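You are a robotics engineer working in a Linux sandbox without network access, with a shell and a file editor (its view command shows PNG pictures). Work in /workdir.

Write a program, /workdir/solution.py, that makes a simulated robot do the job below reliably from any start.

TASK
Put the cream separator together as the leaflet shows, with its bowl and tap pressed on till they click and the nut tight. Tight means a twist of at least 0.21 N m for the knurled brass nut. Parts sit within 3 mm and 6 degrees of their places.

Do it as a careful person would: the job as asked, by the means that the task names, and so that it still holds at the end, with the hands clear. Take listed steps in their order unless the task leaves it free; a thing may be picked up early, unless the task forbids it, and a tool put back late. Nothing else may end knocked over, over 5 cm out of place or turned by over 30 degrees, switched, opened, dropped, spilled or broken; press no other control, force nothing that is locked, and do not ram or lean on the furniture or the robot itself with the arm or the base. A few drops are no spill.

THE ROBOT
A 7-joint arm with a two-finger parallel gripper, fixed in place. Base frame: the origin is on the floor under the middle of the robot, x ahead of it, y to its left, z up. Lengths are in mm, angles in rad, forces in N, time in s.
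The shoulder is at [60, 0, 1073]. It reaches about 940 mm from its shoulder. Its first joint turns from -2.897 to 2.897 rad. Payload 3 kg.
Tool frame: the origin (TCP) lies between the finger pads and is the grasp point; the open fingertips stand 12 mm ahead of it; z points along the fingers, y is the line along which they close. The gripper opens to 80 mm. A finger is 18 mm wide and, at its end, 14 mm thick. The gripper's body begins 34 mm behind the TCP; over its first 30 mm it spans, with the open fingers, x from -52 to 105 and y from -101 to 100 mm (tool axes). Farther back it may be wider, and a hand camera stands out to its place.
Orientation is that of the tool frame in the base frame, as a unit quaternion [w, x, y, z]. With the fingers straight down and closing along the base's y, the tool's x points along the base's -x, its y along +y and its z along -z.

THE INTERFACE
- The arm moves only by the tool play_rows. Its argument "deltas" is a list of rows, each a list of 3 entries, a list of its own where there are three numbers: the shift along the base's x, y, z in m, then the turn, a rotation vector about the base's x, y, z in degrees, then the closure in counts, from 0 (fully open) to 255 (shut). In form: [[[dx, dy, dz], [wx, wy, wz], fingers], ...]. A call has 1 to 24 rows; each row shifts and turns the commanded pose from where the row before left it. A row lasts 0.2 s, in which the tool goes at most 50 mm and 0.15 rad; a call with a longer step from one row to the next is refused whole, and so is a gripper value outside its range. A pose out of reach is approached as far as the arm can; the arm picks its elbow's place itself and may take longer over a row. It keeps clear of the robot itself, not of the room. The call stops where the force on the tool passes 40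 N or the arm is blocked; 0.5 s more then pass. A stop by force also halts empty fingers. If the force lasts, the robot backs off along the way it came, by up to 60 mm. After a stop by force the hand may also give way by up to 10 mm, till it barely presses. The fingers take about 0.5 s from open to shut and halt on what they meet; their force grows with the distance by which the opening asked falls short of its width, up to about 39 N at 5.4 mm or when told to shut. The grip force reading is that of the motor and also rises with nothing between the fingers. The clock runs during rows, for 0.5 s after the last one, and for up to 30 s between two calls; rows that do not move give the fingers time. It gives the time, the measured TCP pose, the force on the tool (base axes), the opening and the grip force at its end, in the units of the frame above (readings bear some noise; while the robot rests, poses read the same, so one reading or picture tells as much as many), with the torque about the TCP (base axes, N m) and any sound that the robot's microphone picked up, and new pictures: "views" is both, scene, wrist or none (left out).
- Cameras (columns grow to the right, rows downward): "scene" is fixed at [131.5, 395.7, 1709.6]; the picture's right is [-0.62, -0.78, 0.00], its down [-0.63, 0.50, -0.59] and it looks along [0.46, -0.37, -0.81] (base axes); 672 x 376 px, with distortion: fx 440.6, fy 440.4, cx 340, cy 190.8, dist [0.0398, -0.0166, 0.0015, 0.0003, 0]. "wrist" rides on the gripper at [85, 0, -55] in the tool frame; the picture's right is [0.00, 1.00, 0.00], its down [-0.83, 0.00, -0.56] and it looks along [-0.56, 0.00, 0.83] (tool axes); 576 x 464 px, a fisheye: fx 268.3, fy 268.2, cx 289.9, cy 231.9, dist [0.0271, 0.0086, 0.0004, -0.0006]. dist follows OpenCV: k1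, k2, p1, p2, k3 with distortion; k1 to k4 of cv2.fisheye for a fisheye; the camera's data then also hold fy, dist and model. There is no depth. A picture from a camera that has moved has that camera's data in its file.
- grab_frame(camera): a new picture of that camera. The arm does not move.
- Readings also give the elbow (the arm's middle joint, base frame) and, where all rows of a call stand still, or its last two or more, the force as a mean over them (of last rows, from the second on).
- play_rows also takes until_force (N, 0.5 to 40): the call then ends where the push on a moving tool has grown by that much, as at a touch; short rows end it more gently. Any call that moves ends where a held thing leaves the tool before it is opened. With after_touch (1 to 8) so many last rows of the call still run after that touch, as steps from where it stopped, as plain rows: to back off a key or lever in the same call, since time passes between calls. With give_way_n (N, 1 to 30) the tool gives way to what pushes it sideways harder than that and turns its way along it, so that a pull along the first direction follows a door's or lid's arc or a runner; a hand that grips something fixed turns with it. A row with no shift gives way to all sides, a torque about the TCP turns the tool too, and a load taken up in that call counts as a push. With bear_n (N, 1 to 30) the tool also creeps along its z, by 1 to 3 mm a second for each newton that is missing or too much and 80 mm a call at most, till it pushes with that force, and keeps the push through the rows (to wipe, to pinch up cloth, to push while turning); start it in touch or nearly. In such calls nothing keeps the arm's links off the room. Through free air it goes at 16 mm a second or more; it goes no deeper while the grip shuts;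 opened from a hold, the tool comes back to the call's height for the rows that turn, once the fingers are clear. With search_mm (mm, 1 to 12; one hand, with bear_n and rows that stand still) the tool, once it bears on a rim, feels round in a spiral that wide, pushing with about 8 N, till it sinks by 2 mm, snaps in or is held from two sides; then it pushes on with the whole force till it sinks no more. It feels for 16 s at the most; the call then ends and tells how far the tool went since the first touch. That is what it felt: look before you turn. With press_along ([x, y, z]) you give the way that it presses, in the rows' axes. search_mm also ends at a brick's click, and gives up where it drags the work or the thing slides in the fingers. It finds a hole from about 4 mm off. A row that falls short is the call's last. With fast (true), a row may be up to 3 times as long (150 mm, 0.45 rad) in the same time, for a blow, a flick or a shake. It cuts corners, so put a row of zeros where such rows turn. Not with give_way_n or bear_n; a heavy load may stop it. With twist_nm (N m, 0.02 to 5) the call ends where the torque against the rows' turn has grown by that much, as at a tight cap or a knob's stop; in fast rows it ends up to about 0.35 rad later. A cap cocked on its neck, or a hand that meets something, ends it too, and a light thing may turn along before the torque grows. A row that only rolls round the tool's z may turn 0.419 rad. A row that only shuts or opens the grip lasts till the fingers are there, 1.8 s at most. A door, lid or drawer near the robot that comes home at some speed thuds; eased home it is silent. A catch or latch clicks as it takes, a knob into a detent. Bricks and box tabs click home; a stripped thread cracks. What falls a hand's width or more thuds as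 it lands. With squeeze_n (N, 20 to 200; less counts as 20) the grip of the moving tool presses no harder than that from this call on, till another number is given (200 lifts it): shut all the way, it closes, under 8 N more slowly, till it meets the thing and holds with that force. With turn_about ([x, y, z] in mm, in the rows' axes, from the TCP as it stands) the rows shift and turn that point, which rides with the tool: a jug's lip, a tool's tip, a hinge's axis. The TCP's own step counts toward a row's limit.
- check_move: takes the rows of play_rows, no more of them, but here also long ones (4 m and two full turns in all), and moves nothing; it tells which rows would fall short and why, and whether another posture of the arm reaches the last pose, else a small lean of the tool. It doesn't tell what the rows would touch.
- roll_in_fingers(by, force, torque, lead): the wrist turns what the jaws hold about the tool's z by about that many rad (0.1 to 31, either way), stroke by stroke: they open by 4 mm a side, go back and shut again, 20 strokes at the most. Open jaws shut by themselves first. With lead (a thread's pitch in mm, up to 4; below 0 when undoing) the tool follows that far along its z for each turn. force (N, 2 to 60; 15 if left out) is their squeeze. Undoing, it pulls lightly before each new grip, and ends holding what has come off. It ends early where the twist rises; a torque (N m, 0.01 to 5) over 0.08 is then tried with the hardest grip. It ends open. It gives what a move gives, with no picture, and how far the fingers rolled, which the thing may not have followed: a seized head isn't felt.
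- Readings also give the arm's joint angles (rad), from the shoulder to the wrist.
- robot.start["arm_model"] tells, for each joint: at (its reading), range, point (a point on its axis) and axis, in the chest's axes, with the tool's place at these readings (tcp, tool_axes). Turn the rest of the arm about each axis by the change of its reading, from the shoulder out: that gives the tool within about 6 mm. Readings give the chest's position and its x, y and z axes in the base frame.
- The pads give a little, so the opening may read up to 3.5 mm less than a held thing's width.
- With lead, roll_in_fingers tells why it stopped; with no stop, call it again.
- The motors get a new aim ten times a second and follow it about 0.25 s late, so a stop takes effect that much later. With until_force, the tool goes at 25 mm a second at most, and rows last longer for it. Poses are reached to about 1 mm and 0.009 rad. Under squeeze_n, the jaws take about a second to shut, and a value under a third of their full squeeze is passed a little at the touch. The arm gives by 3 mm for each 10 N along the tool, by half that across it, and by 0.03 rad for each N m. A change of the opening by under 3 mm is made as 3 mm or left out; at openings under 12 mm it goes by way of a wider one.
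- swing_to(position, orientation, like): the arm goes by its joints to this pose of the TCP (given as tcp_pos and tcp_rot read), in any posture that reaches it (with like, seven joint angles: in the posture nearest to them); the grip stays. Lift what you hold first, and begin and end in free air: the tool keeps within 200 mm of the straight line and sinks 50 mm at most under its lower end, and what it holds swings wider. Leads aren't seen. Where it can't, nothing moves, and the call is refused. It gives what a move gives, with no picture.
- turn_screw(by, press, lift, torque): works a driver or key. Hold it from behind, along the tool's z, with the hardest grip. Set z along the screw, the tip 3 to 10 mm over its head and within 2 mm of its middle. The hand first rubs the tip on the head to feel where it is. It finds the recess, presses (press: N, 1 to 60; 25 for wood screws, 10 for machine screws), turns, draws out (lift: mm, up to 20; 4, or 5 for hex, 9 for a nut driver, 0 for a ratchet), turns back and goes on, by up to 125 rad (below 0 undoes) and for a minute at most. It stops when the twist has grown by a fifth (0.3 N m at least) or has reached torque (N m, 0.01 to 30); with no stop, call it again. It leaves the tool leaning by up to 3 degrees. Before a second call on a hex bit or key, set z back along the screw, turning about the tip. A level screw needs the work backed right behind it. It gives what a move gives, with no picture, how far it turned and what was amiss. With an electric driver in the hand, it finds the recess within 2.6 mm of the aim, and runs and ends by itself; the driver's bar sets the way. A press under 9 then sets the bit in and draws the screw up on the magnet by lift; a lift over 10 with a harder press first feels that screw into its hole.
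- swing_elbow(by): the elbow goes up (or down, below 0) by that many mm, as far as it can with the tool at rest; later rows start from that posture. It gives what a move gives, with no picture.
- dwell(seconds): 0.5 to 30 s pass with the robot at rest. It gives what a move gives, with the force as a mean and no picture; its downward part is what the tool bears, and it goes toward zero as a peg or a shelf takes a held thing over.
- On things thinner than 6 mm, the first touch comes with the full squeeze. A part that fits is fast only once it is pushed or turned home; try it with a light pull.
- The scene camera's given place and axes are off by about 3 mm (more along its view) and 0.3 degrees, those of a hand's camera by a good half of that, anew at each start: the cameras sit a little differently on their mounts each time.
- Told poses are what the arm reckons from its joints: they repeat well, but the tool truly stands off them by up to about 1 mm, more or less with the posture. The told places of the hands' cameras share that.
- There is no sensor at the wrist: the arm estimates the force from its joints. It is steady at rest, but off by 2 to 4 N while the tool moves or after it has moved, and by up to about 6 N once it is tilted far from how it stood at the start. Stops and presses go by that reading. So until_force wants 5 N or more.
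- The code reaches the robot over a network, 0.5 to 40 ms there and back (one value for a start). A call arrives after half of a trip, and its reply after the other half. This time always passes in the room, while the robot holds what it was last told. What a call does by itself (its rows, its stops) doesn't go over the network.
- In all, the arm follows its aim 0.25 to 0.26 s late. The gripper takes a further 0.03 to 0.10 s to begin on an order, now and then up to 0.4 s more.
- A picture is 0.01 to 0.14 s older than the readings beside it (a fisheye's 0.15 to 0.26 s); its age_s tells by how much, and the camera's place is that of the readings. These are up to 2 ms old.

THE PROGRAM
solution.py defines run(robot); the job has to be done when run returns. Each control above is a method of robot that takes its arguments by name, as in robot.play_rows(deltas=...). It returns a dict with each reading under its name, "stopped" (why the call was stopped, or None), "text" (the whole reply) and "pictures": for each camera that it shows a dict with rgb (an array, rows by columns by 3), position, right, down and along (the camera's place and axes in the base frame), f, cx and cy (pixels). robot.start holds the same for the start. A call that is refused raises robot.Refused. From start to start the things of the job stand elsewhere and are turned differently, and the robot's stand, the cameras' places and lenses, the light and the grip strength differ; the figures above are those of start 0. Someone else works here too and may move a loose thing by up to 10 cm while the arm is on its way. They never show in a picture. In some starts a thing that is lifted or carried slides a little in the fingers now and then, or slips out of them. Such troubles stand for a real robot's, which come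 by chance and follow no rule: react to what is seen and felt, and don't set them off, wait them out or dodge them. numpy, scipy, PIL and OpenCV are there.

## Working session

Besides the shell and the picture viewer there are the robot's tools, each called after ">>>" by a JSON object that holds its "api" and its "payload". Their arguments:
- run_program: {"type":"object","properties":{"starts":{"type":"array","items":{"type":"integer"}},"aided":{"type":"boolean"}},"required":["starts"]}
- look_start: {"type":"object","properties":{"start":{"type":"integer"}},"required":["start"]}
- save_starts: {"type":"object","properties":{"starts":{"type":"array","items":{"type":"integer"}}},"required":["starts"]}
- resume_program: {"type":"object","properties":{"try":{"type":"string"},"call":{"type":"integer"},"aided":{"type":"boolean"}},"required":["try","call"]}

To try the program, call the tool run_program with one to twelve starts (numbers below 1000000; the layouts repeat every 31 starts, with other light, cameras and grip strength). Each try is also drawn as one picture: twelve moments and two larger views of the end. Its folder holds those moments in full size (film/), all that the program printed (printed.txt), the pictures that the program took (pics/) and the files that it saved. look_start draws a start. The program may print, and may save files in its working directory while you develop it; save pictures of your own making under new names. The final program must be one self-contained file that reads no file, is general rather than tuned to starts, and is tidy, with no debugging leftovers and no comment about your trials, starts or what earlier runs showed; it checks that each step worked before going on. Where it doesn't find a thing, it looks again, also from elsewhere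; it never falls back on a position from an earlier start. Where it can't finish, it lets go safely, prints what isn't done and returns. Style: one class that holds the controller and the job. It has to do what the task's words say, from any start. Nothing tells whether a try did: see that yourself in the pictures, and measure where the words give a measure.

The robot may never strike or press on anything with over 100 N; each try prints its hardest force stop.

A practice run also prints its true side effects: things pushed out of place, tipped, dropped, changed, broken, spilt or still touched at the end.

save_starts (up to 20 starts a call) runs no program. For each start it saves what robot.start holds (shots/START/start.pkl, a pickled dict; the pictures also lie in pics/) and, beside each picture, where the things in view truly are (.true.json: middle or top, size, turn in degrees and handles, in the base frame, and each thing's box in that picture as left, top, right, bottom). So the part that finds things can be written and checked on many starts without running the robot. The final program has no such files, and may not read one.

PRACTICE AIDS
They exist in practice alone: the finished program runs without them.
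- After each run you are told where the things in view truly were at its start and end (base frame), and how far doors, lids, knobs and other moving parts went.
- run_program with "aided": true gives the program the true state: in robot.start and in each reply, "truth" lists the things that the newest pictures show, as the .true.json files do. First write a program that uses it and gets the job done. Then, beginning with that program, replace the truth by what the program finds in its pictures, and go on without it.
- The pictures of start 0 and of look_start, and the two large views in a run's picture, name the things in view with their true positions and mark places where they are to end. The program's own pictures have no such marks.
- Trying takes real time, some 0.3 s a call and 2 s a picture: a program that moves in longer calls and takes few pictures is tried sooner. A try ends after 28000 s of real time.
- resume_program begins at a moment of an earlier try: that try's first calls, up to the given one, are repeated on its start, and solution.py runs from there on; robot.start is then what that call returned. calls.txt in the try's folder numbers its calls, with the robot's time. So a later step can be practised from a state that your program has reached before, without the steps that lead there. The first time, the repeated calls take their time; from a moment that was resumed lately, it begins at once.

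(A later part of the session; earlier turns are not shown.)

```bash
cd /workdir && cat src/d_arm.py
```

```text
# ---------------------------------------------------------------- arm and room

def tool_pose(position, yaw, pitch=0.0, roll=0.0):
    """Fingers down, closing across the heading yaw; pitch tips them forward and roll to the left."""
    pose = frame(position, yaw)
    pose[:3, :3] = pose[:3, :3] @ Rotation.from_euler("xy", [roll, -pitch], degrees=True).as_matrix() * [-1, 1, -1]
    return pose


def make_arm(start):
    model, chest = start["arm_model"], np.array(start["chest position"])
    tool = frame(chest + model["tcp"])
    tool[:3, :3] = Rotation.from_matrix(np.transpose(model["tool_axes"])).as_matrix()
    limits = np.array(model["range"])
    limits[5, 0] = -0.15  # farther back the wrist flips over
    return SimpleNamespace(rest=np.array(model["at"]), limits=limits, tool=tool,
                           points=chest + model["point"], axes=unit(np.array(model["axis"])))


def forward(arm, joints):
    """The tool's poses and the joints' points and axes, for rows of joint angles."""
    chain = np.tile(np.eye(4), (len(joints), 1, 1))
    link, points, axes = chain.copy(), [], []
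    for point, axis, angles in zip(arm.points, arm.axes, (joints - arm.rest).T):
        points.append(chain[:, :3, :3] @ point + chain[:, :3, 3])
        axes.append(chain[:, :3, :3] @ axis)
        link[:, :3, :3] = Rotation.from_rotvec(angles[:, None] * axis).as_matrix()
        link[:, :3, 3] = point - link[:, :3, :3] @ point
        chain = chain @ link
    return chain @ arm.tool, np.stack(points, 1), np.stack(axes, 1)


def nudged(arm, joints, poses, locked=[]):
    """The joint angles after a step of least motion toward these tool poses, and whether they were there already."""
    tools, points, axes = forward(arm, joints)
    errors = np.hstack([(poses - tools)[:, :3, 3] / 500, np.cross(tools[:, :3, :3], poses[:, :3, :3], axis=1).sum(2) / 2])
    slopes = np.concatenate([np.cross(axes, tools[:, None, :3, 3] - points) / 500, axes], 2)
    slopes[:, locked] = 0
    steps = slopes @ np.linalg.solve(slopes.transpose(0, 2, 1) @ slopes + 1e-3 * np.eye(6), errors[..., None])
    joints = joints + np.clip(steps[..., 0], -0.3, 0.3)
    joints[:, 3] = np.maximum(joints[:, 3], STRETCHED)
    return joints, np.abs(errors).max(1) < 2e-3


def room_left(arm, joints):
    """How far (rad) rows of joint angles are from their limits."""
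    return np.minimum(np.minimum(joints - arm.limits[:, 0], arm.limits[:, 1] - joints).min(1), joints[:, 3] - STRETCHED)


def postures(arm, poses, swivels):
    """Joint angles for these tool poses with the third joint at swivels, and the room left."""
    out = poses[:, :3, 3] - arm.points[0]
    bearings, yaws = np.arctan2(out[:, 1], out[:, 0]), np.arctan2(-poses[:, 1, 0], -poses[:, 0, 0])
    joints, middle = np.tile([0, 0.4, 0, 1.9, 0, 0.9, 0], (len(poses), 1)), arm.limits[6].mean()
    joints[:, 0], joints[:, 2] = bearings - 0.7 * swivels, swivels
    joints[:, 6] = middle + np.radians(wrap(np.degrees(bearings - yaws - middle)))
    for _ in range(20):
        joints, there = nudged(arm, joints, poses, [2])
    return joints, np.where(there, room_left(arm, joints), -1)


def glide(arm, joints, poses):
    """Rows of joint angles along straight moves to these tool poses, and the least room on the way."""
    ways, path = poses - forward(arm, joints)[0], [joints]
    for left in (*np.linspace(1, 0, 13)[1:], 0, 0):
        joints, there = nudged(arm, joints, poses - left * ways)
        path.append(joints)
    return np.array(path), np.where(there, np.min([room_left(arm, joints) for joints in path], 0), -1)


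def rising(arm, joints, heights, righted=False):
    """Glides up by these heights, drawing the tool in or out as far as the wrist's reach needs.

    If righted, the fingers come to point straight down on the way.
    """
    tools, points, _ = forward(arm, joints)
    out = points[:, 4] - arm.points[0] + np.outer(heights, UP)
    if righted:
        out += 210 * (tools[:, :3, 2] + UP)
        tools = np.array([tool_pose(tool[:3, 3], across_of(tool)) for tool in tools])
    flat = np.hypot(out[:, 0], out[:, 1])
    near, far = (np.sqrt(np.maximum(reach ** 2 - out[:, 2] ** 2, 0)) for reach in WRIST_REACH)
    tools[:, :3, 3] += unit(out * (1, 1, 0)) * (np.clip(flat, near, far) - flat)[:, None] + np.outer(heights, UP)
    return glide(arm, joints, tools)


def hand_balls():
    """Balls (x, y, z, radius) round the gripper's body and the camera, in the tool frame."""
    return np.array(
        [(0, y, -56, 24) for y in np.linspace(-80, 80, 9)] + [(0, y, -75, 32) for y in np.linspace(-72, 72, 7)]
        + [(-33, 0, -55, 23), (-33, 0, -78, 23), (95, 0, -66, 26), (55, 0, -85, 22), (0, 0, -125, 46)]
        + [(x, -56, -130, 30) for x in (-12, 12)], float)


def finger_balls(opening):
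    """Balls round the fingers, with small ones at the corners of their tips."""
    balls = [(x, y, 10, 2) for x in (-7.5, 7.5) for y in (2, 12.5)] + [(0, 7, 3, 8), (0, 9, -10, 10), (0, 14, -25, 13)]
    return np.array([(x, side * (opening / 2 + y), z, r) for side in (-1, 1) for x, y, z, r in balls])


def part_balls(form, pose):
    """Balls round a part."""
    r = min(form.radius, form.height / 2, 15)
    points = [circle(form.radius - r, z, int(form.radius / 5)) for z in np.linspace(r, form.height - r, 3)]
    points = placed(pose, np.vstack(points + [form.channel]))
    return np.c_[points, np.full(len(points), r)]


def block(pose, low, high, corner=0.0, wall=np.inf):
    """An obstacle: a box between two corners in the frame pose, with its upright edges rounded and walls that thick."""
    low, high = np.array(low, float), np.array(high, float)
    return SimpleNamespace(inverse=np.linalg.inv(pose @ frame((low + high) / 2)), half=(high - low) / 2, corner=corner, wall=wall)


def post(pose, radius, height, wall=np.inf):
    return block(pose, (-radius, -radius, 0), (radius, radius, height), radius, wall)


TABLETOP = post(np.eye(4), 2000, TABLE)


def stand_blocks(stand):
    """The blocks of the stand and those of its crank."""
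    handle = stand @ tool_pose((86, 0, 23), 0, 90)
    return ([block(stand, (-65, -75, 0), (65, 75, 6)), post(stand, 46, 85), post(raised(stand, 85), 60, 42)],
            [block(stand, (55, -12, 10), (88, 12, 92)), post(handle, 11, 82)])


def part_blocks(form, pose):
    if form.rim:
        return [post(pose, form.radius, form.height / 2), post(pose, form.radius, form.height, form.rim)]
    blocks = [post(pose, form.radius, form.height)]
    if len(form.lines):
        blocks.append(block(pose, (0, -12, 0), (form.lines[..., 0].max() + 4, 12, form.height)))
    return blocks


def distances(points, blocks):
    """How far each point lies outside the nearest block."""
    nearest = np.full(points.shape[:-1], 500.0)
    for one in blocks:
        x, y, z = np.moveaxis(np.abs(placed(one.inverse, points)) - one.half + (one.corner, one.corner, 0), -1, 0)
        flat = np.hypot(np.maximum(x, 0), np.maximum(y, 0)) + np.minimum(np.maximum(x, y), 0) - one.corner
        flat = np.maximum(flat, -flat - one.wall)
        solid = np.hypot(np.maximum(flat, 0), np.maximum(z, 0)) + np.minimum(np.maximum(flat, z), 0)
        nearest = np.minimum(nearest, solid)
    return nearest


def ball_gaps(poses, balls, blocks):
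    """The gap between the blocks and balls that ride with these poses."""
    centres = balls[:, :3] @ poses[:, :3, :3].transpose(0, 2, 1) + poses[:, None, :3, 3]
    return (distances(centres, blocks) - balls[:, 3]).min(1)


def clearances(arm, joints, blocks):
    """For rows of joint angles, the gap round the forearm and the hand that is left beyond a safety margin."""
    tools, points, axes = forward(arm, joints)
    links = np.array([(260, 0, 60), (320, 0, 60), (384, 0, 60), (60, 85, 40), (120, 85, 40), (180, 85, 40),
                      (0, 85, 55), (0, 0, 58)])
    centres = np.concatenate([points[:, 4:5] - links[:, :1] * axes[:, 4:5] + links[:, 1:2] * axes[:, 5:6], points[:, 6:]], 1)
    blocks = blocks + [TABLETOP]
    return np.minimum((distances(centres, blocks) - np.r_[links[:, 2], 50]).min(1) - 12, ball_gaps(tools, hand_balls(), blocks) - 6)


def gap_costs(gaps):
    """What it costs to come that close; up to 8 mm of the safety margin may be used."""
    return np.maximum(20 - gaps, 0) ** 2 / 15 + 20 * np.maximum(-gaps, 0) + BLOCKED * (gaps < -8)


def best_postures(arm, poses, blocks, rise=0.0):
    """The best joint angles for each tool pose, and their cost, with that of the way up by rise and out."""
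    swivels = np.repeat(SWIVELS, len(poses))
    poses = np.tile(poses, (len(SWIVELS), 1, 1))
    joints, room = postures(arm, poses, swivels)
    gaps = np.full(len(poses), -99.0)
    gaps[room > 0] = clearances(arm, joints[room > 0], blocks)
    free = gaps > -8
    if free.any():
        up, up_room = glide(arm, joints[free], raised(poses[free], rise))
        out, out_room = rising(arm, up[-1], np.full(free.sum(), 160))
        room[free] = np.minimum(up_room, out_room + 0.05)
        gaps[free] = np.min([clearances(arm, stage, blocks) for stage in (*up[::7], *out[3:12:3])], 0)
    costs = (8 * np.abs(swivels) + 5 * np.abs(joints[:, 4]) + 40 * np.maximum(0.4 - room, 0)
             + 600 * np.maximum(0.1 - room, 0) + BLOCKED * (room < 0.015) + gap_costs(gaps)).reshape(len(SWIVELS), -1)
    best, index = costs.argmin(0), np.arange(costs.shape[1])
    return joints.reshape(len(SWIVELS), -1, 7)[best, index], costs[best, index]


def route(arm, start, end, blocks, tips):
    """The lowest clear way from one posture to another, as the two postures between which the arm swings.

    tips are the balls round the fingers and what they hold.
    """
    def gaps(a, b, count):
        path = np.linspace(a, b, count)
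        return np.minimum(clearances(arm, path, blocks), ball_gaps(forward(arm, path)[0], tips, blocks + [TABLETOP]))

    def lack(a, b, count, margin):
        return np.maximum(margin - gaps(a, b, count), 0).sum()

    if not lack(start, end, 60, 50):
        return start, end
    ends = np.array([start, end])
    options, near, lows = [], np.minimum(gaps(start, end, 2) - 1, 15), forward(arm, ends)[0][:, 2, 3]
    for height, righted in product(np.arange(min(lows.max(), 1290), 1300, 30), (False, True)):
        path, room = rising(arm, ends, height - lows, righted)
        first, last = path[-1]
        options.append((lack(start, first, 12, near[0]) + lack(first, last, 50, 30) + lack(last, end, 12, near[1])
                        + BLOCKED * (room < 0).sum(), first, last))
        if not options[-1][0]:
            break
    return min(options, key=lambda option: option[0])[1:]


def grasps(part, ways):
    """The tool poses that take an upright part, and how awkward they are, for rows of yaw, pitch, side and lean.

    The side (-1, 0 or 1) is that of the wall; a small knob can be taken off the pads' middle to that side.
    """
    grip, (yaws, pitches, sides, leans) = part.grip, ways.T
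    outs, slants = heading(yaws - 90 * sides), np.radians(np.abs(pitches))
    places = (part.pose[:3, 3] + grip.wall * outs + 6 * grip.knob * sides[:, None] * heading(yaws)
              - 0.15 * leans[:, None] * heading(yaws + 90)
              + (part.tip + 12 * np.cos(slants) + 10 * np.sin(slants) + (0.22 if grip.knob else -0.1) * np.abs(leans))[:, None] * UP)
    poses = np.array([tool_pose(*row) for row in zip(places, yaws, pitches, sides * part.roll + leans)])
    costs = (np.abs(pitches) + 30 * (pitches != 0) * (grip.slant < 36) + BLOCKED * (np.abs(pitches) > grip.slant)
             + 30 * grip.knob * np.abs(sides) + 12 * np.abs(leans))
    if part.kind == "tank":
        costs += 50 * (outs @ part.pose[:3, 3] > 0)
    if part.turn is not None:
        costs += BLOCKED * (outs @ part.pose[:3, 0] > 0.87)
    return poses, costs


def fallen_grasps(part, ways):
    """The same for a part that has fallen over; the yaws count from the way it lies."""
    yaws, pitches, slants = ways[:, 0], ways[:, 1], np.radians(np.abs(ways[:, 1]))
    spot = placed(part.pose, np.array(part.grip.spot))
    poses = np.array([tool_pose(spot, across_of(part.pose) + yaw, pitch) for yaw, pitch in zip(yaws, pitches)]) @ frame(-5 * UP)
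    poses[:, 2, 3] = np.maximum(poses[:, 2, 3], TABLE + 1.5 + 12 * np.cos(slants) + 10 * np.sin(slants))
    gaps = np.array([(cdist(placed(pose, hand_balls()[:, :3]), skin(part.form, part.pose)).min(1) - hand_balls()[:, 3]).min()
                     for pose in poses])
    askew = np.abs(np.sin(np.radians(yaws))) * (tilt_of(part.pose) < 170 or part.turn is not None)
    return poses, gap_costs(4 * gaps - 6) + BLOCKED * (5 * askew ** 2 + (np.abs(pitches) > part.grip.slant))


def landing(form, hold):
    """How a held part is best stood on the table with the hand clear, and how far (degrees) it is tipped then.

    A part that can't stand by itself is laid down.
    """
    tilts, spin = np.arange(-180, 180, 3), 90 - np.degrees(np.arctan2(hold[1, 1], hold[1, 0]))
    poses = np.array([resting(form, 0, tilt, spin) for tilt in tilts])
    tools = raised(poses @ np.linalg.inv(hold), TABLE)
    clear = (ball_gaps(tools, hand_balls(), [TABLETOP]) > 6) & (tools[:, 2, 3] > TABLE + 4) & (tools[:, 2, 2] < -0.4)
    misses = np.abs(np.abs(tilts) - (form.rests[0] if form.sunk > 0 else 0)) + BLOCKED * ~clear
    return poses[misses.argmin()], misses.min()


def squared(hold):
    """The pose of a round part in the fingers, once the pads have set it straight between them."""
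    turn = np.eye(4)
    turn[:3, :3] = Rotation.from_rotvec(np.cross(hold[:3, 2], unit(hold[:3, 2] * (1, 0, 1)))).as_matrix()
    return turn @ hold
```

```bash
cd /workdir && sed -n 1,290p src/e_job.py
```

```text
# ---------------------------------------------------------------- the job

class Assembler:
    """Moves the arm, keeps track of the things on the table and follows the leaflet.

    A step that fails raises LookupError if a new look at the table may help, else RuntimeError.
    """

    def __init__(self, robot):
        self.robot, self.reading = robot, robot.start
        self.arm = make_arm(robot.start)
        self.aim, self.opening, self.clicked = self.tool(), 80, False
        self.camera = placed(np.linalg.inv(self.aim), np.array(robot.start["pictures"]["wrist"]["position"]))
        self.mount, self.wood, self.stand = np.zeros(6), None, None
        self.parts, self.views, self.doubted = leaflet_steps(), [], []
        self.fixtures, self.crank, self.wall = [], [], []
        self.held, self.hold, self.for_good, self.brought = None, None, False, False

    # ------------------------------------------------------------ moving

    def tool(self):
        pose = frame(self.reading["tcp_pos"])
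        pose[:3, :3] = Rotation.from_quat(np.roll(self.reading["tcp_rot"], -1)).as_matrix()
        return pose

    def joints(self):
        return np.array(self.reading["joint angles"])

    def note(self, reply):
        """Takes in a reply and tells whether the call went all the way."""
        self.reading = reply
        self.clicked |= any(line.startswith("heard") and ("snap" in line or "click" in line)
                            for line in reply["text"].splitlines())
        if reply["stopped"] or "out of reach" in reply["text"]:
            self.aim = self.tool()
            if self.held and "left the tool" in reply["text"]:
                self.feel_held(False)
            return False
        return True

    def move(self, pose, step=45.0, **options):
        """Goes straight to a tool pose and tells whether it got there."""
        shift = (pose - self.aim)[:3, 3]
        turn = Rotation.from_matrix(pose[:3, :3] @ self.aim[:3, :3].T).as_rotvec(degrees=True)
        count = int(np.ceil(max(np.linalg.norm(shift) / step, np.linalg.norm(turn) / 8, 1)))
        row = [(shift / count / 1000).tolist(), (turn / count).tolist(), round(255 * (1 - self.opening / 80))]
        self.aim = pose
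        return all(self.note(self.robot.play_rows(deltas=[row] * min(24, count - done), **options))
                   for done in range(0, count, 24))

    def grip(self, opening, **options):
        self.opening = opening
        self.move(self.aim, **options)

    def touch(self, pose, step=4.0):
        """Goes to a tool pose unless it meets something, and tells how far above the pose it ends."""
        for _ in range(3):
            before = self.tool()[2, 3]
            self.move(pose, step, until_force=7)
            height = self.tool()[2, 3]
            if height - pose[2, 3] < 5 or before - height < 4 or "was blocked" in self.reading["text"]:
                break
        return height - pose[2, 3]

    def swing(self, joints, pose=None):
        """Goes by the joints to a posture, in stages that keep near the straight line."""
        path = forward(self.arm, np.linspace(self.joints(), joints, 13))[0]
        places = path[:, :3, 3]
        if (np.linalg.norm(places - np.linspace(places[0], places[-1], 13), axis=1).max() > 150
                or places[:, 2].min() < places[[0, -1], 2].min() - 35):
            return self.swing((self.joints() + joints) / 2) and self.swing(joints, pose)
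        pose = path[-1] if pose is None else pose
        quaternion = np.roll(Rotation.from_matrix(pose[:3, :3]).as_quat(), 1)
        try:
            reply = self.robot.swing_to(position=pose[:3, 3].tolist(), orientation=quaternion.tolist(), like=joints.tolist())
        except self.robot.Refused:
            return all(self.move(stage) for stage in (*path[2:-1:2], pose))
        self.aim = pose
        return self.note(reply)

    def travel(self, pose, like=None):
        """Goes to a tool pose over whatever is in the way, on the straight way to the posture like."""
        blocks, tips = self.obstacles(self.held), finger_balls(self.opening)
        if self.held:
            tips = np.vstack([tips, part_balls(self.held.form, self.hold)])
        if like is None:
            like = best_postures(self.arm, pose[None], blocks)[0][0]
        end = glide(self.arm, like[None], pose[None])[0][-1, 0]
        first, last = route(self.arm, self.joints(), end, blocks, tips)
        rises, sinks = np.abs(first - self.joints()).max() > 0.02, np.abs(last - end).max() > 0.02
        if not ((not rises or self.move(forward(self.arm, first[None])[0][0]))
                and (self.swing(last) and self.move(pose) if sinks else self.swing(end, pose))):
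            raise LookupError("the arm was stopped on its way")

    def obstacles(self, *ignored, done=()):
        """All blocks but those of the ignored parts; the parts in done count as put on."""
        blocks = self.fixtures + self.crank + self.wall
        for part in self.parts:
            blocks += part.holder
            pose = self.goal_of(part) if any(part is other for other in done) else part.pose
            if pose is not None and not any(part is other for other in ignored):
                blocks += part_blocks(part.form, pose)
        return blocks

    def top(self):
        """The height that the separator has reached."""
        return max([TABLE + 127] + [part.pose[2, 3] + part.form.height for part in self.parts if part.seated])

    def goal_of(self, part):
        """Where a part belongs: centred on the one that it goes onto, else on the stand."""
        parent = next((other.pose for other in self.parts if other.seated and other.kind == part.on), self.stand)
        return frame((*parent[:2, 3], TABLE + part.seat), yaw_of(self.stand) + (part.turn or 0))

    # ------------------------------------------------------------ looking

    def look(self, wide=False):
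        self.move(self.aim, views="wrist")
        view = make_view(self.reading["pictures"]["wrist"])
        view.position, view.wood, view.wide = placed(self.tool(), self.camera), self.wood, wide
        remount(view, self.mount)
        mask_hand(view, self.tool(), self.reading["gripper_width"])
        return view

    def look_from(self, turn, inward, yaw, height=None):
        """A view from a place given by its bearing and distance relative to the stand's."""
        shoulder = self.arm.points[0] * (1, 1, 0)
        x, y, _ = self.stand[:3, 3] - shoulder
        bearing = np.degrees(np.arctan2(y, x)) + turn
        place = shoulder + max(np.hypot(x, y) - inward, 380) * heading(bearing) + (height or max(1080, self.top() + 100)) * UP
        self.travel(tool_pose(place, bearing + yaw))
        return self.look(wide=True)

    def spot_stand(self):
        """Finds the stand in the scene camera's picture, with the arm swung aside if need be."""
        picture = self.robot.start["pictures"]["scene"]
        for turn in (-0.9, 1.8, 0):
            scene = make_view(picture)
            match, place = red_column(scene)
            if match > 0.4:
                self.stand, scene.wood = frame(place), wood_colour(scene, place)
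                return scene
            self.swing(self.joints() + (turn, 0, 0, 0, 0, 0, 0))
            picture = self.robot.grab_frame(camera="scene")["pictures"]["scene"]
        raise RuntimeError("the separator's stand isn't to be seen")

    def survey(self):
        """Measures the stand and the camera's seat, then finds the obstacles and the parts."""
        scene = self.spot_stand()
        if not any(self.calibrate() for _ in range(3)):
            raise RuntimeError("the separator's stand doesn't look as it should")
        cans = search([scene], SHAPES["can"], [self.stand @ frame((ahead, side * left, 0))
                                               for ahead in (270, 360) for left in (370, 460, 550) for side in (-1, 1)], 1)
        self.fixtures, self.crank = stand_blocks(self.stand)
        self.fixtures += [post(pose, 75, 220) for match, pose in cans if match > 0.3]
        self.fixtures.append(block(find_leaflet(self.views[:3], self.stand) @ frame(0 * UP, 0, 27), (0, -212, 0), (150, 212, 308)))
        self.find_parts(self.views)
        self.find_wall()

    def calibrate(self):
        """Fits the stand and the camera's seat to views from all round, and tells whether they match."""
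        form, self.mount = SHAPES["stand"], np.zeros(6)
        cup = SimpleNamespace(**{**vars(form), "lines": []})
        wide = [self.look_from(*place) for place in LOOKOUTS[:3]]
        self.wood = np.median([wood_colour(view, self.stand[:3, 3]) for view in wide], 0)
        for view in wide:
            view.wood = self.wood
        tiles = [self.stand @ frame((x, y, 0)) for x in (-90, 0, 90) for y in (-90, 0, 90)]
        for _, self.stand in search(wide, cup, tiles, 1):
            close = [self.look_from(0, 0, yaw, 950) for yaw in (-90, 0, 90, 180)]
            views, self.views = wide + close, wide + close[-1:]
            _, pose, _ = fit(close, cup, self.stand, (5, 5, 0, 0, 0, 0))
            _, pose, self.mount = fit(views, cup, pose, (3, 3, 0, 0, 0, 0), mount_spread=(2.5,) * 3 + (0.2,) * 3)
            x, y, _ = pose[:3, 3] - self.arm.points[0]
            pose = max((frame(pose[:3, 3], np.degrees(np.arctan2(y, x)) + turn) for turn in range(-88, 89, 2)),
                       key=lambda pose: rating(views, form, pose, spacing=6)[0])
            match, self.stand, change = fit(views, form, pose, (1, 1, 0, 0, 0, 1.5), mount_spread=(1,) * 3 + (0.15,) * 3)
            self.mount = self.mount + change
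            return match > 0.4

    def find_wall(self):
        """Blocks the room beyond the table's left end, where a wall may be."""
        lefts = [placed(np.linalg.inv(self.stand), part.pose[:3, 3])[1] for part in self.parts if part.pose is not None]
        strips = placed(self.stand, np.stack(np.meshgrid(range(-200, 201, 20), range(0, 900, 10), [0]), -1)[:, :, 0])
        end = 10 * np.flatnonzero(wood_at(self.views, strips).mean(1) > 0.5).max(initial=0)
        end = np.clip(end, max(lefts, default=0) + 55, max(lefts, default=0) + 160)
        self.wall = [block(self.stand, (-300, end, 0), (500, end + 100, 900))]

    def find_parts(self, views=()):
        """Finds all loose parts, and looks from further places while one is missing."""
        self.views = list(views) or [self.look_from(*place) for place in LOOKOUTS[:3]]
        for place in LOOKOUTS[3:]:
            if self.match_parts():
                return
            self.views.append(self.look_from(*place))
        self.match_parts()

    def match_parts(self):
        """Gives each loose part the best matching place that is left, and tells whether all got one."""
        loose, found = [part for part in self.parts if not part.seated], []
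        for kind in dict.fromkeys(part.kind for part in loose):
            form, group = SHAPES[kind], [part for part in loose if part.kind == kind]
            options = [refit(self.views, form, part.pose) for part in group if part.pose is not None]
            if self.doubts(kind, options) or sum(match > 0.45 for match, _ in options) < len(group):
                for tilt in (0, *form.rests) if group[0].dropped else (0,):
                    options += look_for(self.views, form, self.stand, len(group) + 3, tilt)
            found += [(match - 0.15 * self.doubts(kind, [(match, pose)]), kind, pose) for match, pose in options
                      if distances(pose[:3, 3] + 5 * UP, self.fixtures) > 0]
        taken = [(self.stand, 55)]
        for part in loose:
            part.pose = None
        for match, kind, pose in sorted(found, key=lambda entry: -entry[0]):
            part = next((part for part in loose if part.kind == kind and part.pose is None), None)
            if part and match > 0.3 and all(np.linalg.norm((pose - other)[:2, 3]) > radius + part.form.radius - 20
                                            for other, radius in taken):
                locate(part, pose)
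                taken.append((pose, part.form.radius + 10))
                foot = raised(pose, -part.form.stands_at)
                if part.form.stands_at:
                    part.holder = [post(foot, 50, 14), post(foot, 9, 57)]
                if hidden_up_to(part.form, pose) > 0:
                    part.holder = [post(foot, 26, part.form.sunk)]
        return all(part.pose is not None for part in loose)

    def doubts(self, kind, options):
        """How often a close look has failed to show this kind of part at these places."""
        return sum(kind == other and np.linalg.norm(pose[:3, 3] - place) < 10
                   for _, pose in options for other, place in self.doubted)

    def feel_held(self, seen=True):
        """Makes sure that the held part is still between the fingers."""
        part = self.held
        if abs(self.reading["gripper_width"] - part.grip.width) > 6 or not seen:
            self.held, part.dropped = None, True
            raise LookupError(f"the {part.kind} slipped out of the fingers")

    def measure_held(self):
        """Fits the held part to a new picture, unless it is gone; after a poor match it is sought farther off."""
        part, view, tool = self.held, self.look(), self.tool()
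        basis, guess = frame(tool[:3, 3], across_of(tool)), tool @ self.hold
        near, far = ((2, 1.5, 2.5, 2, 2, 3), (4, 2, 5, 4, 6, 6)) if part.grip.wall else ((0.7, 0.7, 3, 0.5, 0.7, 0), (3, 1, 5, 1, 5, 0))
        match, pose, _ = fit([view], part.form, guess, near, basis)
        for drop, least in ((0, 0), (0, 0.6), (8, 0.6), (0, 0.6)):
            other, guess, _ = fit([view], part.form, raised(guess, -drop), far, basis)
            if other > max(match + 0.06, least):
                match, pose = other, guess
            if match > 0.65:
                break
        self.feel_held(match > 0.3 or not part.grip.wall)
        if match > 0.3:
            self.hold = np.linalg.inv(tool) @ pose

    def sits(self, part, goal, slack=0.0):
        """Measures a part on the separator, and tells whether it is in its place or up to slack above it."""
        for rise, play in ((0, 0.8), (25, 2), (0, 5)):
            if rise:
                self.move(raised(self.aim, rise))
            view, spread = self.look(), np.array([1, 1, 1, 1, 1, part.turn is not None]) * play + (0, 0, slack / 2, 0, 0, 0)
            match, pose, _ = fit([view], part.form, raised(goal, slack / 2), spread)
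            part.pose, off = pose if match > 0.45 else None, np.linalg.inv(goal) @ pose
            if match > 0.45 and np.linalg.norm(off[:3, 3] - np.clip(off[2, 3], 0, slack) * UP) < 2.4 and tilt_of(off) < 4:
                if part.turn is None:
                    return True
                twist, like = channel_turn([view], part.form, pose)
                if abs(yaw_of(off)) < 4 and abs(twist) < 10 and like > 0.1:
                    return True
        return False

    # ------------------------------------------------------------ handling

    def choose_grasp(self, part, for_good=True, done=()):
        """The best tool pose for taking a part, its joint angles and its cost.

        A grasp for good also has to suit the part's place on the separator;
        any other is to stand the part up as far as it can.
        """
        grip = part.grip
        blocks, tips = self.obstacles(part, done=done), finger_balls(grip.opening)
        sides = (-1, 1) if grip.wall else (-1, 0, 1) if grip.knob else (0,)
        leans = (-1, 0, 1) if grip.knob or (grip.wall and not for_good) else (0,)
        ways = np.array([*product(range(0, 360, 15), range(-(grip.slant // 12), grip.slant // 12 + 1), sides, leans)]) * (1.0, 12, 1, 16)
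        for spread in (5, 2.5, 1.2, 0):
            poses, costs = (fallen_grasps if grip.spot else grasps)(part, ways)
            joints, pose_costs = best_postures(self.arm, poses, blocks, grip.rise)
            costs += pose_costs + gap_costs(4 * ball_gaps(poses, tips, blocks) - 6) + 2 * np.abs(joints[:, 6] - self.joints()[6])
            costs += 60 * sum((np.abs(poses - failed) < (0.35, 0.35, 0.15, 20)).all((1, 2)) for failed in part.failed)
            if for_good:
                costs += self.goal_costs(part, np.linalg.inv(part.pose) @ poses)
            elif grip.spot:
                free = costs < BLOCKED
                costs[free] += [5 * landing(part.form, hold)[1] for hold in np.linalg.inv(poses[free]) @ part.pose]
```

```bash
cd /workdir && sed -n 290,560p src/e_job.py; cat src/z_log.py; cat x_lay.py; cat build.py
```

```text
                costs[free] += [5 * landing(part.form, hold)[1] for hold in np.linalg.inv(poses[free]) @ part.pose]
            best = costs.argsort()[:10]
            if costs[best[0]] < 50:
                break
            ways = np.vstack([ways[best] + spread * np.array((a, b, 0, c)) for a, b, c in product((-1, 0, 1), (-1, 0, 1), leans)])
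        return poses[best[0]], joints[best[0]], costs[best[0]]

    def goal_costs(self, part, hands):
        """What it costs to put a part on with the tool at these poses in the part's frame."""
        ends = self.goal_of(part) @ hands
        if part.grip.spot and part.form.sunk < 0:
            return BLOCKED
        if part.turn is not None:
            hidden = hands[:, 0, 0] < -0.35
            return best_postures(self.arm, ends, self.fixtures, 80)[1] + 200 * hidden
        if part.kind == "nut":
            return BLOCKED * (hands[:, 2, 2] > -0.9999)
        below = [one for other in self.parts if other.kind == part.on for one in part_blocks(other.form, self.goal_of(other))]
        return (gap_costs(ball_gaps(ends, hand_balls(), below + [post(self.stand, 60, 127)]))
                + 10 * np.maximum(np.degrees(np.arccos(-ends[:, 2, 2].clip(-1, 1))) - 62, 0))

    def pick(self, part, for_good=True):
        """Goes over a part, finds it from close by and takes it, unless it turns out to lie the other way up."""
        self.grip(part.grip.opening)
        for _ in range(3):
            grasp, joints, cost = self.choose_grasp(part, for_good)
            if cost > BLOCKED:
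                raise LookupError(f"there is no room to take the {part.kind}")
            self.travel(raised(grasp, part.grip.rise), joints)
            before, view = part.pose, self.look()
            match, pose = refit([view], part.form, before, 5)
            if part.dropped and 180 in part.form.rests:
                other_match, other = refit([view], part.form, settled(part.form, pose, overturned=True), 5)
                if other_match > max(match + 0.03, 0.5):
                    return locate(part, other)
            if match < 0.4:
                self.doubted.append((part.kind, before[:3, 3]))
                raise LookupError(f"the {part.kind} isn't where it was")
            part.pose, grasp = pose, pose @ np.linalg.inv(before) @ grasp
            if np.linalg.norm((grasp - self.aim)[:2, 3]) < (8 if cost < 50 else 2):
                break
        self.for_good = for_good
        self.take(part, grasp)
        self.lift(part)

    def take(self, part, grasp):
        """Grips a part from just above."""
        if np.linalg.norm((grasp - self.aim)[:2, 3]) > 1:
            self.move(raised(grasp, part.grip.rise))
        arrived = self.touch(grasp, 5) < 3
        if arrived:
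            self.grip(0, squeeze_n=part.squeeze)
        if not arrived or abs(self.reading["gripper_width"] - part.grip.width) > 5:
            part.failed.append(grasp)
            self.release(part)
            raise LookupError(f"the fingers didn't get hold of the {part.kind}")
        self.held, self.hold = part, np.linalg.inv(self.tool()) @ part.pose
        if not part.roll:
            self.hold = squared(self.hold)

    def lift(self, part):
        """Lifts the held part, from under whatever overhangs it first, and measures it in the fingers."""
        if part.grip.spot or (part.pose[2, 3] < TABLE + 5 and not part.holder):
            column = np.vstack([skin(part.form, raised(part.pose, height)) for height in range(8, 160, 15)])
            slides = np.vstack([circle(far, 0, 12) for far in range(0, 120, 5)])
            slide = slides[np.argmax(distances(column + slides[:, None], self.obstacles(part)).min(1) > 3)]
            if slide.any():
                self.move(frame(slide + 2 * UP) @ self.aim, 8)
        self.move(raised(self.aim, part.grip.rise), 20)
        self.measure_held()

    def carry(self, goals, height):
        """Brings the held part to that height over the goal that suits the arm best, and returns that goal."""
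        part = self.held
        narrow = [other for other in self.parts if other.seated and other.form.radius < 40]
        joints, costs = best_postures(self.arm, goals @ np.linalg.inv(self.hold), self.obstacles(part, *narrow), height)
        best = np.argmin(costs + 6 * np.abs(joints[:, 6] - (-2 if part.kind == "nut" else -0.4)))
        if costs[best] > 2 * BLOCKED:
            self.for_good = False
            raise LookupError(f"the arm can't put the {part.kind} down as it is held")
        self.travel(raised(goals[best], height) @ np.linalg.inv(self.hold), joints[best])
        return goals[best]

    def line_up(self, pose):
        """Brings the held part to a pose, as measured in pictures."""
        for _ in range(3):
            self.measure_held()
            wanted = pose @ np.linalg.inv(self.hold)
            off = np.linalg.norm((self.tool() @ self.hold - pose)[:3, 3])
            self.move(wanted @ np.linalg.inv(self.tool()) @ self.aim)
            if off < 2.5:
                break

    def lower(self, part, goal):
        """Lowers the held part onto its place; if it stands on a rim, it feels round for the way in.

        The wide parts nest with some play, so they are brought back to the middle after that.
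        """
        entry, bottom = raised(goal, part.entry - part.seat), raised(goal, part.rests - part.seat - 3)
        for attempt in range(3):
            self.touch(entry @ np.linalg.inv(self.hold), 8)
            self.line_up(entry)
            self.clicked = False
            left = self.touch(raised(self.aim, (bottom - entry)[2, 3]))
            if left > 6 and attempt:
                self.move(self.aim, bear_n=8, search_mm=5, press_along=[0, 0, -1])
                self.aim = self.tool()
                self.measure_held()
                shift = (bottom - self.aim @ self.hold)[:3, 3]
                left = self.touch(frame(shift if part.form.radius > 50 else shift * UP) @ self.aim)
            if left < 6:
                return
        self.move(raised(self.aim, part.grip.rise), 20)
        self.for_good = part.form.sunk > 0
        raise LookupError(f"the {part.kind} doesn't go on")

    def release(self, part):
        self.held = None
        self.grip(part.grip.opening)
        self.move(raised(self.aim, part.grip.rise), 20)

    def press_home(self):
        """Presses the held part down until it clicks, and tells whether it did."""
        for _ in range(16):
            if self.clicked or self.reading["contact_force"][2] > 36 or not self.move(raised(self.aim, -2.5), 1.25):
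                break
        self.move(raised(self.aim, (self.tool() - self.aim)[2, 3]))
        return self.clicked

    def tighten(self):
        """Runs the held nut down, and tells whether the twist got high enough.

        The twist only shows as it rises, so a nut that gives no such rise is eased and turned home again.
        """
        part = self.held
        place = self.tool()[:3, 3] * (1, 1, 0) + (TABLE + part.seat + part.tip + 14.5) * UP
        self.opening = part.grip.opening
        for turn in (10, 10, 10, 10, 10, -3, 10):
            self.note(self.robot.roll_in_fingers(by=turn, force=20, torque=0.35, lead=1.5 * np.sign(turn).item()))
            self.aim, text = self.tool(), self.reading["text"]
            slip = re.search(r"at about ([\d.]+) N m", text)
            if turn > 0 and ("rose to the torque" in text or (slip and float(slip[1]) > 0.26)):
                return True
            self.grip(part.grip.opening)
            self.move(frame(place - self.aim[:3, 3]) @ self.aim)
        return False

    def finish(self, part, goal):
        """Fastens the held part where it rests, if its step asks for that, lets it go and checks it."""
        self.feel_held()
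        fast = part.fasten is None or getattr(self, part.fasten)()
        self.release(part)
        part.seated = self.sits(part, goal) and fast
        if not part.seated:
            raise LookupError(f"the {part.kind} doesn't sit as it should")

    def seat(self, part):
        """Puts the held part on the separator."""
        goal, self.brought = self.goal_of(part), True
        goals = turned(goal, 10 if part.turn is None else 360)
        goal = self.carry(goals, max(self.top() + 20, TABLE + part.entry) - goal[2, 3])
        self.lower(part, goal)
        self.finish(part, goal)

    def set_aside(self, part):
        """Puts the held part down on a free and handy spot of the table."""
        spots = placed(self.stand, np.array([(ahead, left, 0) for ahead in range(-200, 120, 20) for left in range(-460, 461, 20)]))
        reach, from_stand, from_hand = (np.linalg.norm((spots - place)[:, :2], axis=1)
                                        for place in (self.arm.points[0], self.stand[:3, 3], self.aim[:3, 3]))
        bare = wood_at(self.views, spots[:, None] + circle(part.form.reach + 15, 0, 12)).mean(1)
        merit = (np.minimum(distances(spots + 10 * UP, self.obstacles(part)) - part.form.reach, 45) + 100 * bare
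                 - np.maximum(np.abs(reach - 540) - 140, 0) - np.maximum(230 - from_stand, 0) - 0.02 * from_hand)
        best = distinct([(merit[i], frame(spots[i])) for i in np.flatnonzero(merit > merit.max() - 12)], 70)[:8]
        goal = self.carry(np.vstack([turned(spot, 20) for _, spot in best]) @ landing(part.form, self.hold)[0], 40)
        self.measure_held()
        self.touch(raised(goal, -6) @ np.linalg.inv(self.hold))
        self.release(part)
        locate(part, settled(part.form, goal) if tilt_of(goal) > 1 else goal)

    def make_handy(self, part, done=()):
        """Moves a part to a better spot if it can't be taken for good where it is, once the parts in done are on."""
        later = self.choose_grasp(part, True, done)[2]
        if later > 60 and self.choose_grasp(part, False)[2] < min(later - 40, BLOCKED):
            self.pick(part, for_good=False)
            if self.held:
                self.set_aside(part)

    def fetch(self, part):
        """Gets a part into the fingers, held as its step needs."""
        if self.held and not self.for_good:
            self.set_aside(self.held)
        waiting = [other for other in self.parts if not other.seated]
        for _ in range(5):
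            if self.held:
                return
            if part.pose is None:
                raise LookupError(f"the {part.kind} isn't to be seen")
            for i, other in enumerate(waiting):
                overhung = other.kind in ("chamber", "float") and part.kind in ("base", "blue spout")
                if other.pose is not None and hidden_up_to(other.form, other.pose) < 0 and (other is part or overhung):
                    self.make_handy(other, waiting[:i])
            if self.choose_grasp(part)[2] < BLOCKED:
                self.pick(part)
        if not self.held:
            raise LookupError(f"there is no room to take the {part.kind}")

    def mend(self, part):
        """Tells whether a part that left the fingers lies on the separator, and goes on with it from there."""
        goal, place = self.goal_of(part), self.tool() @ self.hold
        if np.linalg.norm((place - goal)[:2, 3]) > 60:
            return False
        goal = frame(goal[:3, 3], yaw_of(place if part.turn is None else goal))
        self.move(raised(goal, part.rests - part.seat + part.grip.rise) @ np.linalg.inv(self.hold), 20)
        in_place = self.sits(part, goal, part.rests - part.seat if part.fasten else 0)
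        if in_place and not part.fasten:
            part.seated = True
        elif in_place:
            self.take(part, frame((*goal[:2, 3], part.pose[2, 3]), yaw_of(goal)) @ np.linalg.inv(self.hold))
            self.finish(part, goal)
        elif part.pose is not None and part.pose[2, 3] > TABLE + part.rests - 4:
            self.take(part, part.pose @ np.linalg.inv(self.hold))
            self.lift(part)
        return part.seated or self.held is not None

    def take_stock(self, part):
        """Finds out after a mishap where things are."""
        self.move(raised(self.aim, 30))
        if self.held:
            return self.measure_held()
        self.grip(part.grip.opening)
        if not (self.brought and self.mend(part)):
            self.brought = False
            self.find_parts()

    def install(self, part):
        """Does one step of the leaflet, and takes it up again after each mishap."""
        self.brought = False
        for attempt in range(8):
            try:
                if attempt:
                    self.take_stock(part)
                if not part.seated:
                    self.fetch(part)
                    self.seat(part)
                return
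            except LookupError as trouble:
                print(f"Trying again, as {trouble}.")
        raise RuntimeError(f"the {part.kind} couldn't be put on")

    def stand_clear(self):
        """Puts down what is still held and lifts the hand away."""
        try:
            if self.held:
                self.set_aside(self.held)
            self.move(raised(self.aim, 50))
        except (LookupError, self.robot.Refused) as trouble:
            print(f"The hand isn't clear, as {trouble}.")

    def run(self):
        try:
            self.survey()
            for part in self.parts:
                self.install(part)
            print("The separator is together.")
        except (RuntimeError, LookupError, self.robot.Refused) as trouble:
            print(f"Stopped, as {trouble}. Not put on:", ", ".join(part.kind for part in self.parts if not part.seated))
        self.stand_clear()


def run(robot):
    Assembler(robot).run()


# ---- development only
import pickle as _pk, time as _tm, re as _re, traceback as _tb
_S = SimpleNamespace(n=0, A=None, fits=[], depth=0)
def _w(t): open('log.txt', 'a').write(t + '\n')
class _R:
    def __init__(s, r): s._r = r; s.start = r.start; s.Refused = r.Refused
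    def __getattr__(s, k):
        def f(**a):
            try: r = getattr(s._r, k)(**a)
            except s.Refused as e: _w('   REFUSED %s %s' % (k, e)); raise
            _S.n += 1; t = r['text']
            if 'tcp_pos' in r:
                extra = '; '.join(l for l in t.split('\n') if not l.startswith(('time_s', 'tcp_', 'contact_f', 'ft_t', 'gripper_w', 'grip_f', 'joint ang', 'elbow', 'chest', 'mean force', 'joints allow')))
                _w('   %d %.1f %s%s %s F%s Tz%.2f w%.1f g%.0f q%s %s' % (_S.n, r['time_s'], k[:5], len(a.get('deltas', '')) or '', r['tcp_pos'], r['contact_force'], r['ft_torque'][2], r['gripper_width'], r['grip_force'], np.round(r['joint angles'], 2).tolist(), extra.replace('the force on the tool changed by as much as was asked; the commanded pose now lies on the row\'s line, as far along as the tool got', 'touch')[:400]))
            return r
        return f
def _wrap(name):
    f = getattr(Assembler, name)
    def g(self, *a, **k):
        _S.A = self; _w('%s %s' % (name, getattr(a[0], 'kind', '') if a else ''))
        if name == 'install': _pk.dump({k: v for k, v in vars(self).items() if k not in ('robot', 'views', 'reading')}, open('state_%d.pkl' % _S.n, 'wb'))
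        try: return f(self, *a, **k)
        except Exception as e: _w('!! %s: %r' % (name, e)); raise
    setattr(Assembler, name, g)
for _n in ('install', 'pick', 'seat', 'set_aside', 'find_parts', 'press_home', 'tighten', 'release', 'lower', 'take', 'stand_clear', 'mend'):
    if hasattr(Assembler, _n): _wrap(_n)
_look = Assembler.look
def _look2(self, *a, **k):
    v = _look(self, *a, **k); v.n = _S.n; v.tool = self.tool(); v.width = self.reading['gripper_width']; _S.A = self
    _S.fits.append(dict(n=_S.n, view={k: x for k, x in vars(v).items() if k not in ('gx', 'gy', 'grain', 'colour', 'clear')}))
    return v
Assembler.look = _look2
_fit = fit
def fit(views, form, pose, spread, basis=None, above=-1.0, mount_spread=(0,) * 6):
    r = _fit(views, form, pose, spread, basis, above, mount_spread)
    if len(views) == 1 and hasattr(views[0], 'n'):
        kind = [k for k, f in SHAPES.items() if f is form]; B = (basis if basis is not None else np.eye(4))[:3, :3]
        rv = Rotation.from_matrix(r[1][:3, :3] @ pose[:3, :3].T).as_rotvec(degrees=True) @ B
        _w(' fit %s %s n%d %.2f at %s d %s rot %s tilt %.1f' % (kind, 'held' if basis is not None else '', views[0].n, r[0], r[1][:3, 3].round(1), ((r[1] - pose)[:3, 3] @ B).round(1), rv.round(1), tilt_of(r[1])))
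        _S.fits.append(dict(n=views[0].n, kind=kind, start=pose, pose=r[1], match=r[0], spread=spread, basis=basis, above=above))
    return r
_cg = Assembler.choose_grasp
def _cg2(self, part, *a, **k):
    r = _cg(self, part, *a, **k); _w(' grasp %s cost %.0f tilt %.0f q %s' % (part.kind, r[2], 180 - tilt_of(r[0]), r[1].round(2).tolist())); return r
Assembler.choose_grasp = _cg2
_route = route
def route(arm, start, end, blocks, tips):
    r = _route(arm, start, end, blocks, tips)
    g = [min(clearances(arm, np.linspace(a, b, 30), blocks).min(), ball_gaps(forward(arm, np.linspace(a, b, 30))[0], tips, blocks).min()) for a, b in ((start, r[0]), r, (r[1], end))]
    if g[1] < 28 or min(g) < 0: _w(' route gaps %s' % np.round(g))
    return r
_RESUME = None
def run(robot):
    np.set_printoptions(suppress=True)
    try:
        if _RESUME is None: Assembler(_R(robot)).run()
        else: _resume(_R(robot))
    except Exception: print(_tb.format_exc()[-900:])
    finally: _pk.dump(_S.fits, open('fits.pkl', 'wb'))
def _lay(A, part, target):
    real = landing
    def land(form, hold):
        tilts, spin = np.arange(-180, 180, 3), 90 - np.degrees(np.arctan2(hold[1, 1], hold[1, 0]))
        poses = np.array([resting(form, 0, tilt, spin) for tilt in tilts])
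        tools = raised(poses @ np.linalg.inv(hold), TABLE)
        clear = (ball_gaps(tools, hand_balls(), [TABLETOP]) > 6) & (tools[:, 2, 3] > TABLE + 4) & (tools[:, 2, 2] < -0.4)
        misses = np.abs(np.abs(tilts) - target) + BLOCKED * ~clear
        return poses[misses.argmin()], misses.min()
    globals()['landing'] = land
    try:
        if part.kind in ('base', 'nut', 'float', 'blue spout', 'yellow spout') and not part.grip.spot:
            part.grip = part.grips[1]
            if part.turn is None:
                p0 = part.pose; cs = []
                for yaw in range(0, 180, 45):
                    part.pose = frame(p0[:3, 3], yaw); cs.append((A.choose_grasp(part, False)[2], yaw))
                part.pose = frame(p0[:3, 3], min(cs)[1])
        if part.kind == 'hood' and not part.grip.spot:
            part.grip = SimpleNamespace(**{**vars(part.grips[0]), 'spot': (0, 0, 53), 'rise': 60, 'slant': 54})
            p0 = part.pose; cs = []
            for yaw in range(0, 180, 45):
                part.pose = frame(p0[:3, 3], yaw); cs.append((A.choose_grasp(part, False)[2], yaw))
            part.pose = frame(p0[:3, 3], min(cs)[1])
        A.pick(part, False); A.set_aside(part)
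    except LookupError as e: print(part.kind, e)
    finally: globals()['landing'] = real
    _w('LAID %s %s tilt %.0f' % (part.kind, part.pose[:3, 3].round(), tilt_of(part.pose)))
    c = middle_of(part.form, part.pose); b = np.degrees(np.arctan2(c[1], c[0] - 60))
    for yaw in (-60, 60):
        A.travel(tool_pose((c[0], c[1], TABLE + 120), b + yaw)); A.look()
def run(robot):
    np.set_printoptions(suppress=True)
    A = Assembler(_R(robot)); P = {p.kind: p for p in A.parts}
    try:
        A.survey()
        for k, t in (('nut', 90), ('base', 114), ('hood', 122), ('float', 142), ('blue spout', 180), ('tap', 87)): _lay(A, P[k], t)
        for place in LOOKOUTS[:3]: A.look_from(*place)
        _pk.dump({k: v for k, v in vars(A).items() if k not in ('robot', 'views', 'reading')}, open('state_%d.pkl' % _S.n, 'wb'))
    except Exception: print(_tb.format_exc()[-900:])
    finally: _pk.dump(_S.fits, open('fits.pkl', 'wb'))
import glob,sys
fs=sorted(glob.glob('/workdir/src/[a-y]_*.py'))
src='\n\n'.join(open(f).read().rstrip('\n')+'\n' for f in fs)
if 'final' not in sys.argv: src+=open('/workdir/src/z_log.py').read()
for a in sys.argv[1:]:
    if a.endswith('.py'): src+='\n'+open(a).read()
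compile(src,'solution','exec');open('/workdir/solution.py','w').write(src);print(len(src.split('\n')),'lines')
```

>>> {"api": "run_program", "payload": {"starts": [26]}}

```text
start 26: the program ran to its end; ended at 332 s after 157 calls; force stops 0; side effects: none; picture: runs/022_start26/film.png
truly, at the start (base frame, mm): white cone disc middle [434.0, 500.0, 779.0], turned -79.0 degrees; white cone disc middle [452.0, 409.0, 779.0], turned -79.0 degrees; white cone disc middle [469.0, 319.0, 779.0], turned -79.0 degrees; white cone disc middle [524.0, 517.0, 779.0], turned -79.0 degrees; white cone disc middle [542.0, 427.0, 779.0], turned -79.0 degrees; red top disc middle [560.0, 337.0, 784.0], turned -79.0 degrees; separator bowl hood middle [723.0, 41.0, 769.0], turned 148.0 degrees; blue skim milk spout middle [426.0, -90.0, 753.0], turned -177.0 degrees; yellow cream spout middle [439.0, -314.0, 753.0], turned -178.0 degrees; white float chamber middle [429.0, 176.0, 763.0], turned -111.0 degrees; orange float middle [607.0, -41.0, 751.0], turned 134.0 degrees; separator milk tank middle [649.0, -237.0, 785.0], turned 1.0 degrees; separator bowl base middle [681.0, 426.0, 777.0], turned 72.0 degrees; knurled brass nut middle [696.0, 265.0, 746.0], turned 54.0 degrees; black milk tap middle [709.0, 549.0, 794.0], turned -114.0 degrees
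truly, at the end (base frame, mm): white cone disc middle [434.0, 499.0, 779.0], turned -79.0 degrees; white cone disc middle [452.0, 409.0, 779.0], turned -79.0 degrees; white cone disc middle [470.0, 319.0, 779.0], turned -79.0 degrees; white cone disc middle [524.0, 517.0, 779.0], turned -79.0 degrees; white cone disc middle [542.0, 427.0, 779.0], turned -79.0 degrees; red top disc middle [560.0, 337.0, 784.0], turned -79.0 degrees; separator bowl hood middle [377.0, 344.0, 768.0], turned -129.0 degrees; blue skim milk spout middle [462.0, -81.0, 753.0], turned -90.0 degrees; yellow cream spout middle [439.0, -314.0, 753.0], turned -178.0 degrees; white float chamber middle [429.0, 176.0, 763.0], turned -111.0 degrees; orange float middle [534.0, -186.0, 751.0], turned 74.0 degrees; separator milk tank middle [649.0, -237.0, 785.0], turned 1.0 degrees; separator bowl base middle [676.0, 289.0, 761.0], turned 107.0 degrees; knurled brass nut middle [379.0, 284.0, 753.0], turned 47.0 degrees; black milk tap middle [377.0, 408.0, 749.0], turned -130.0 degrees; cream separator crank middle [692.0, 100.0, 777.0], turned to 0.0 degrees (shut 0.0, open 360.0)
truly, parts that move: cream separator crank turns from 0 (shut) to 360 (open) degrees: 0 at the start, 0 to 0 on the way, 0 at the end
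```

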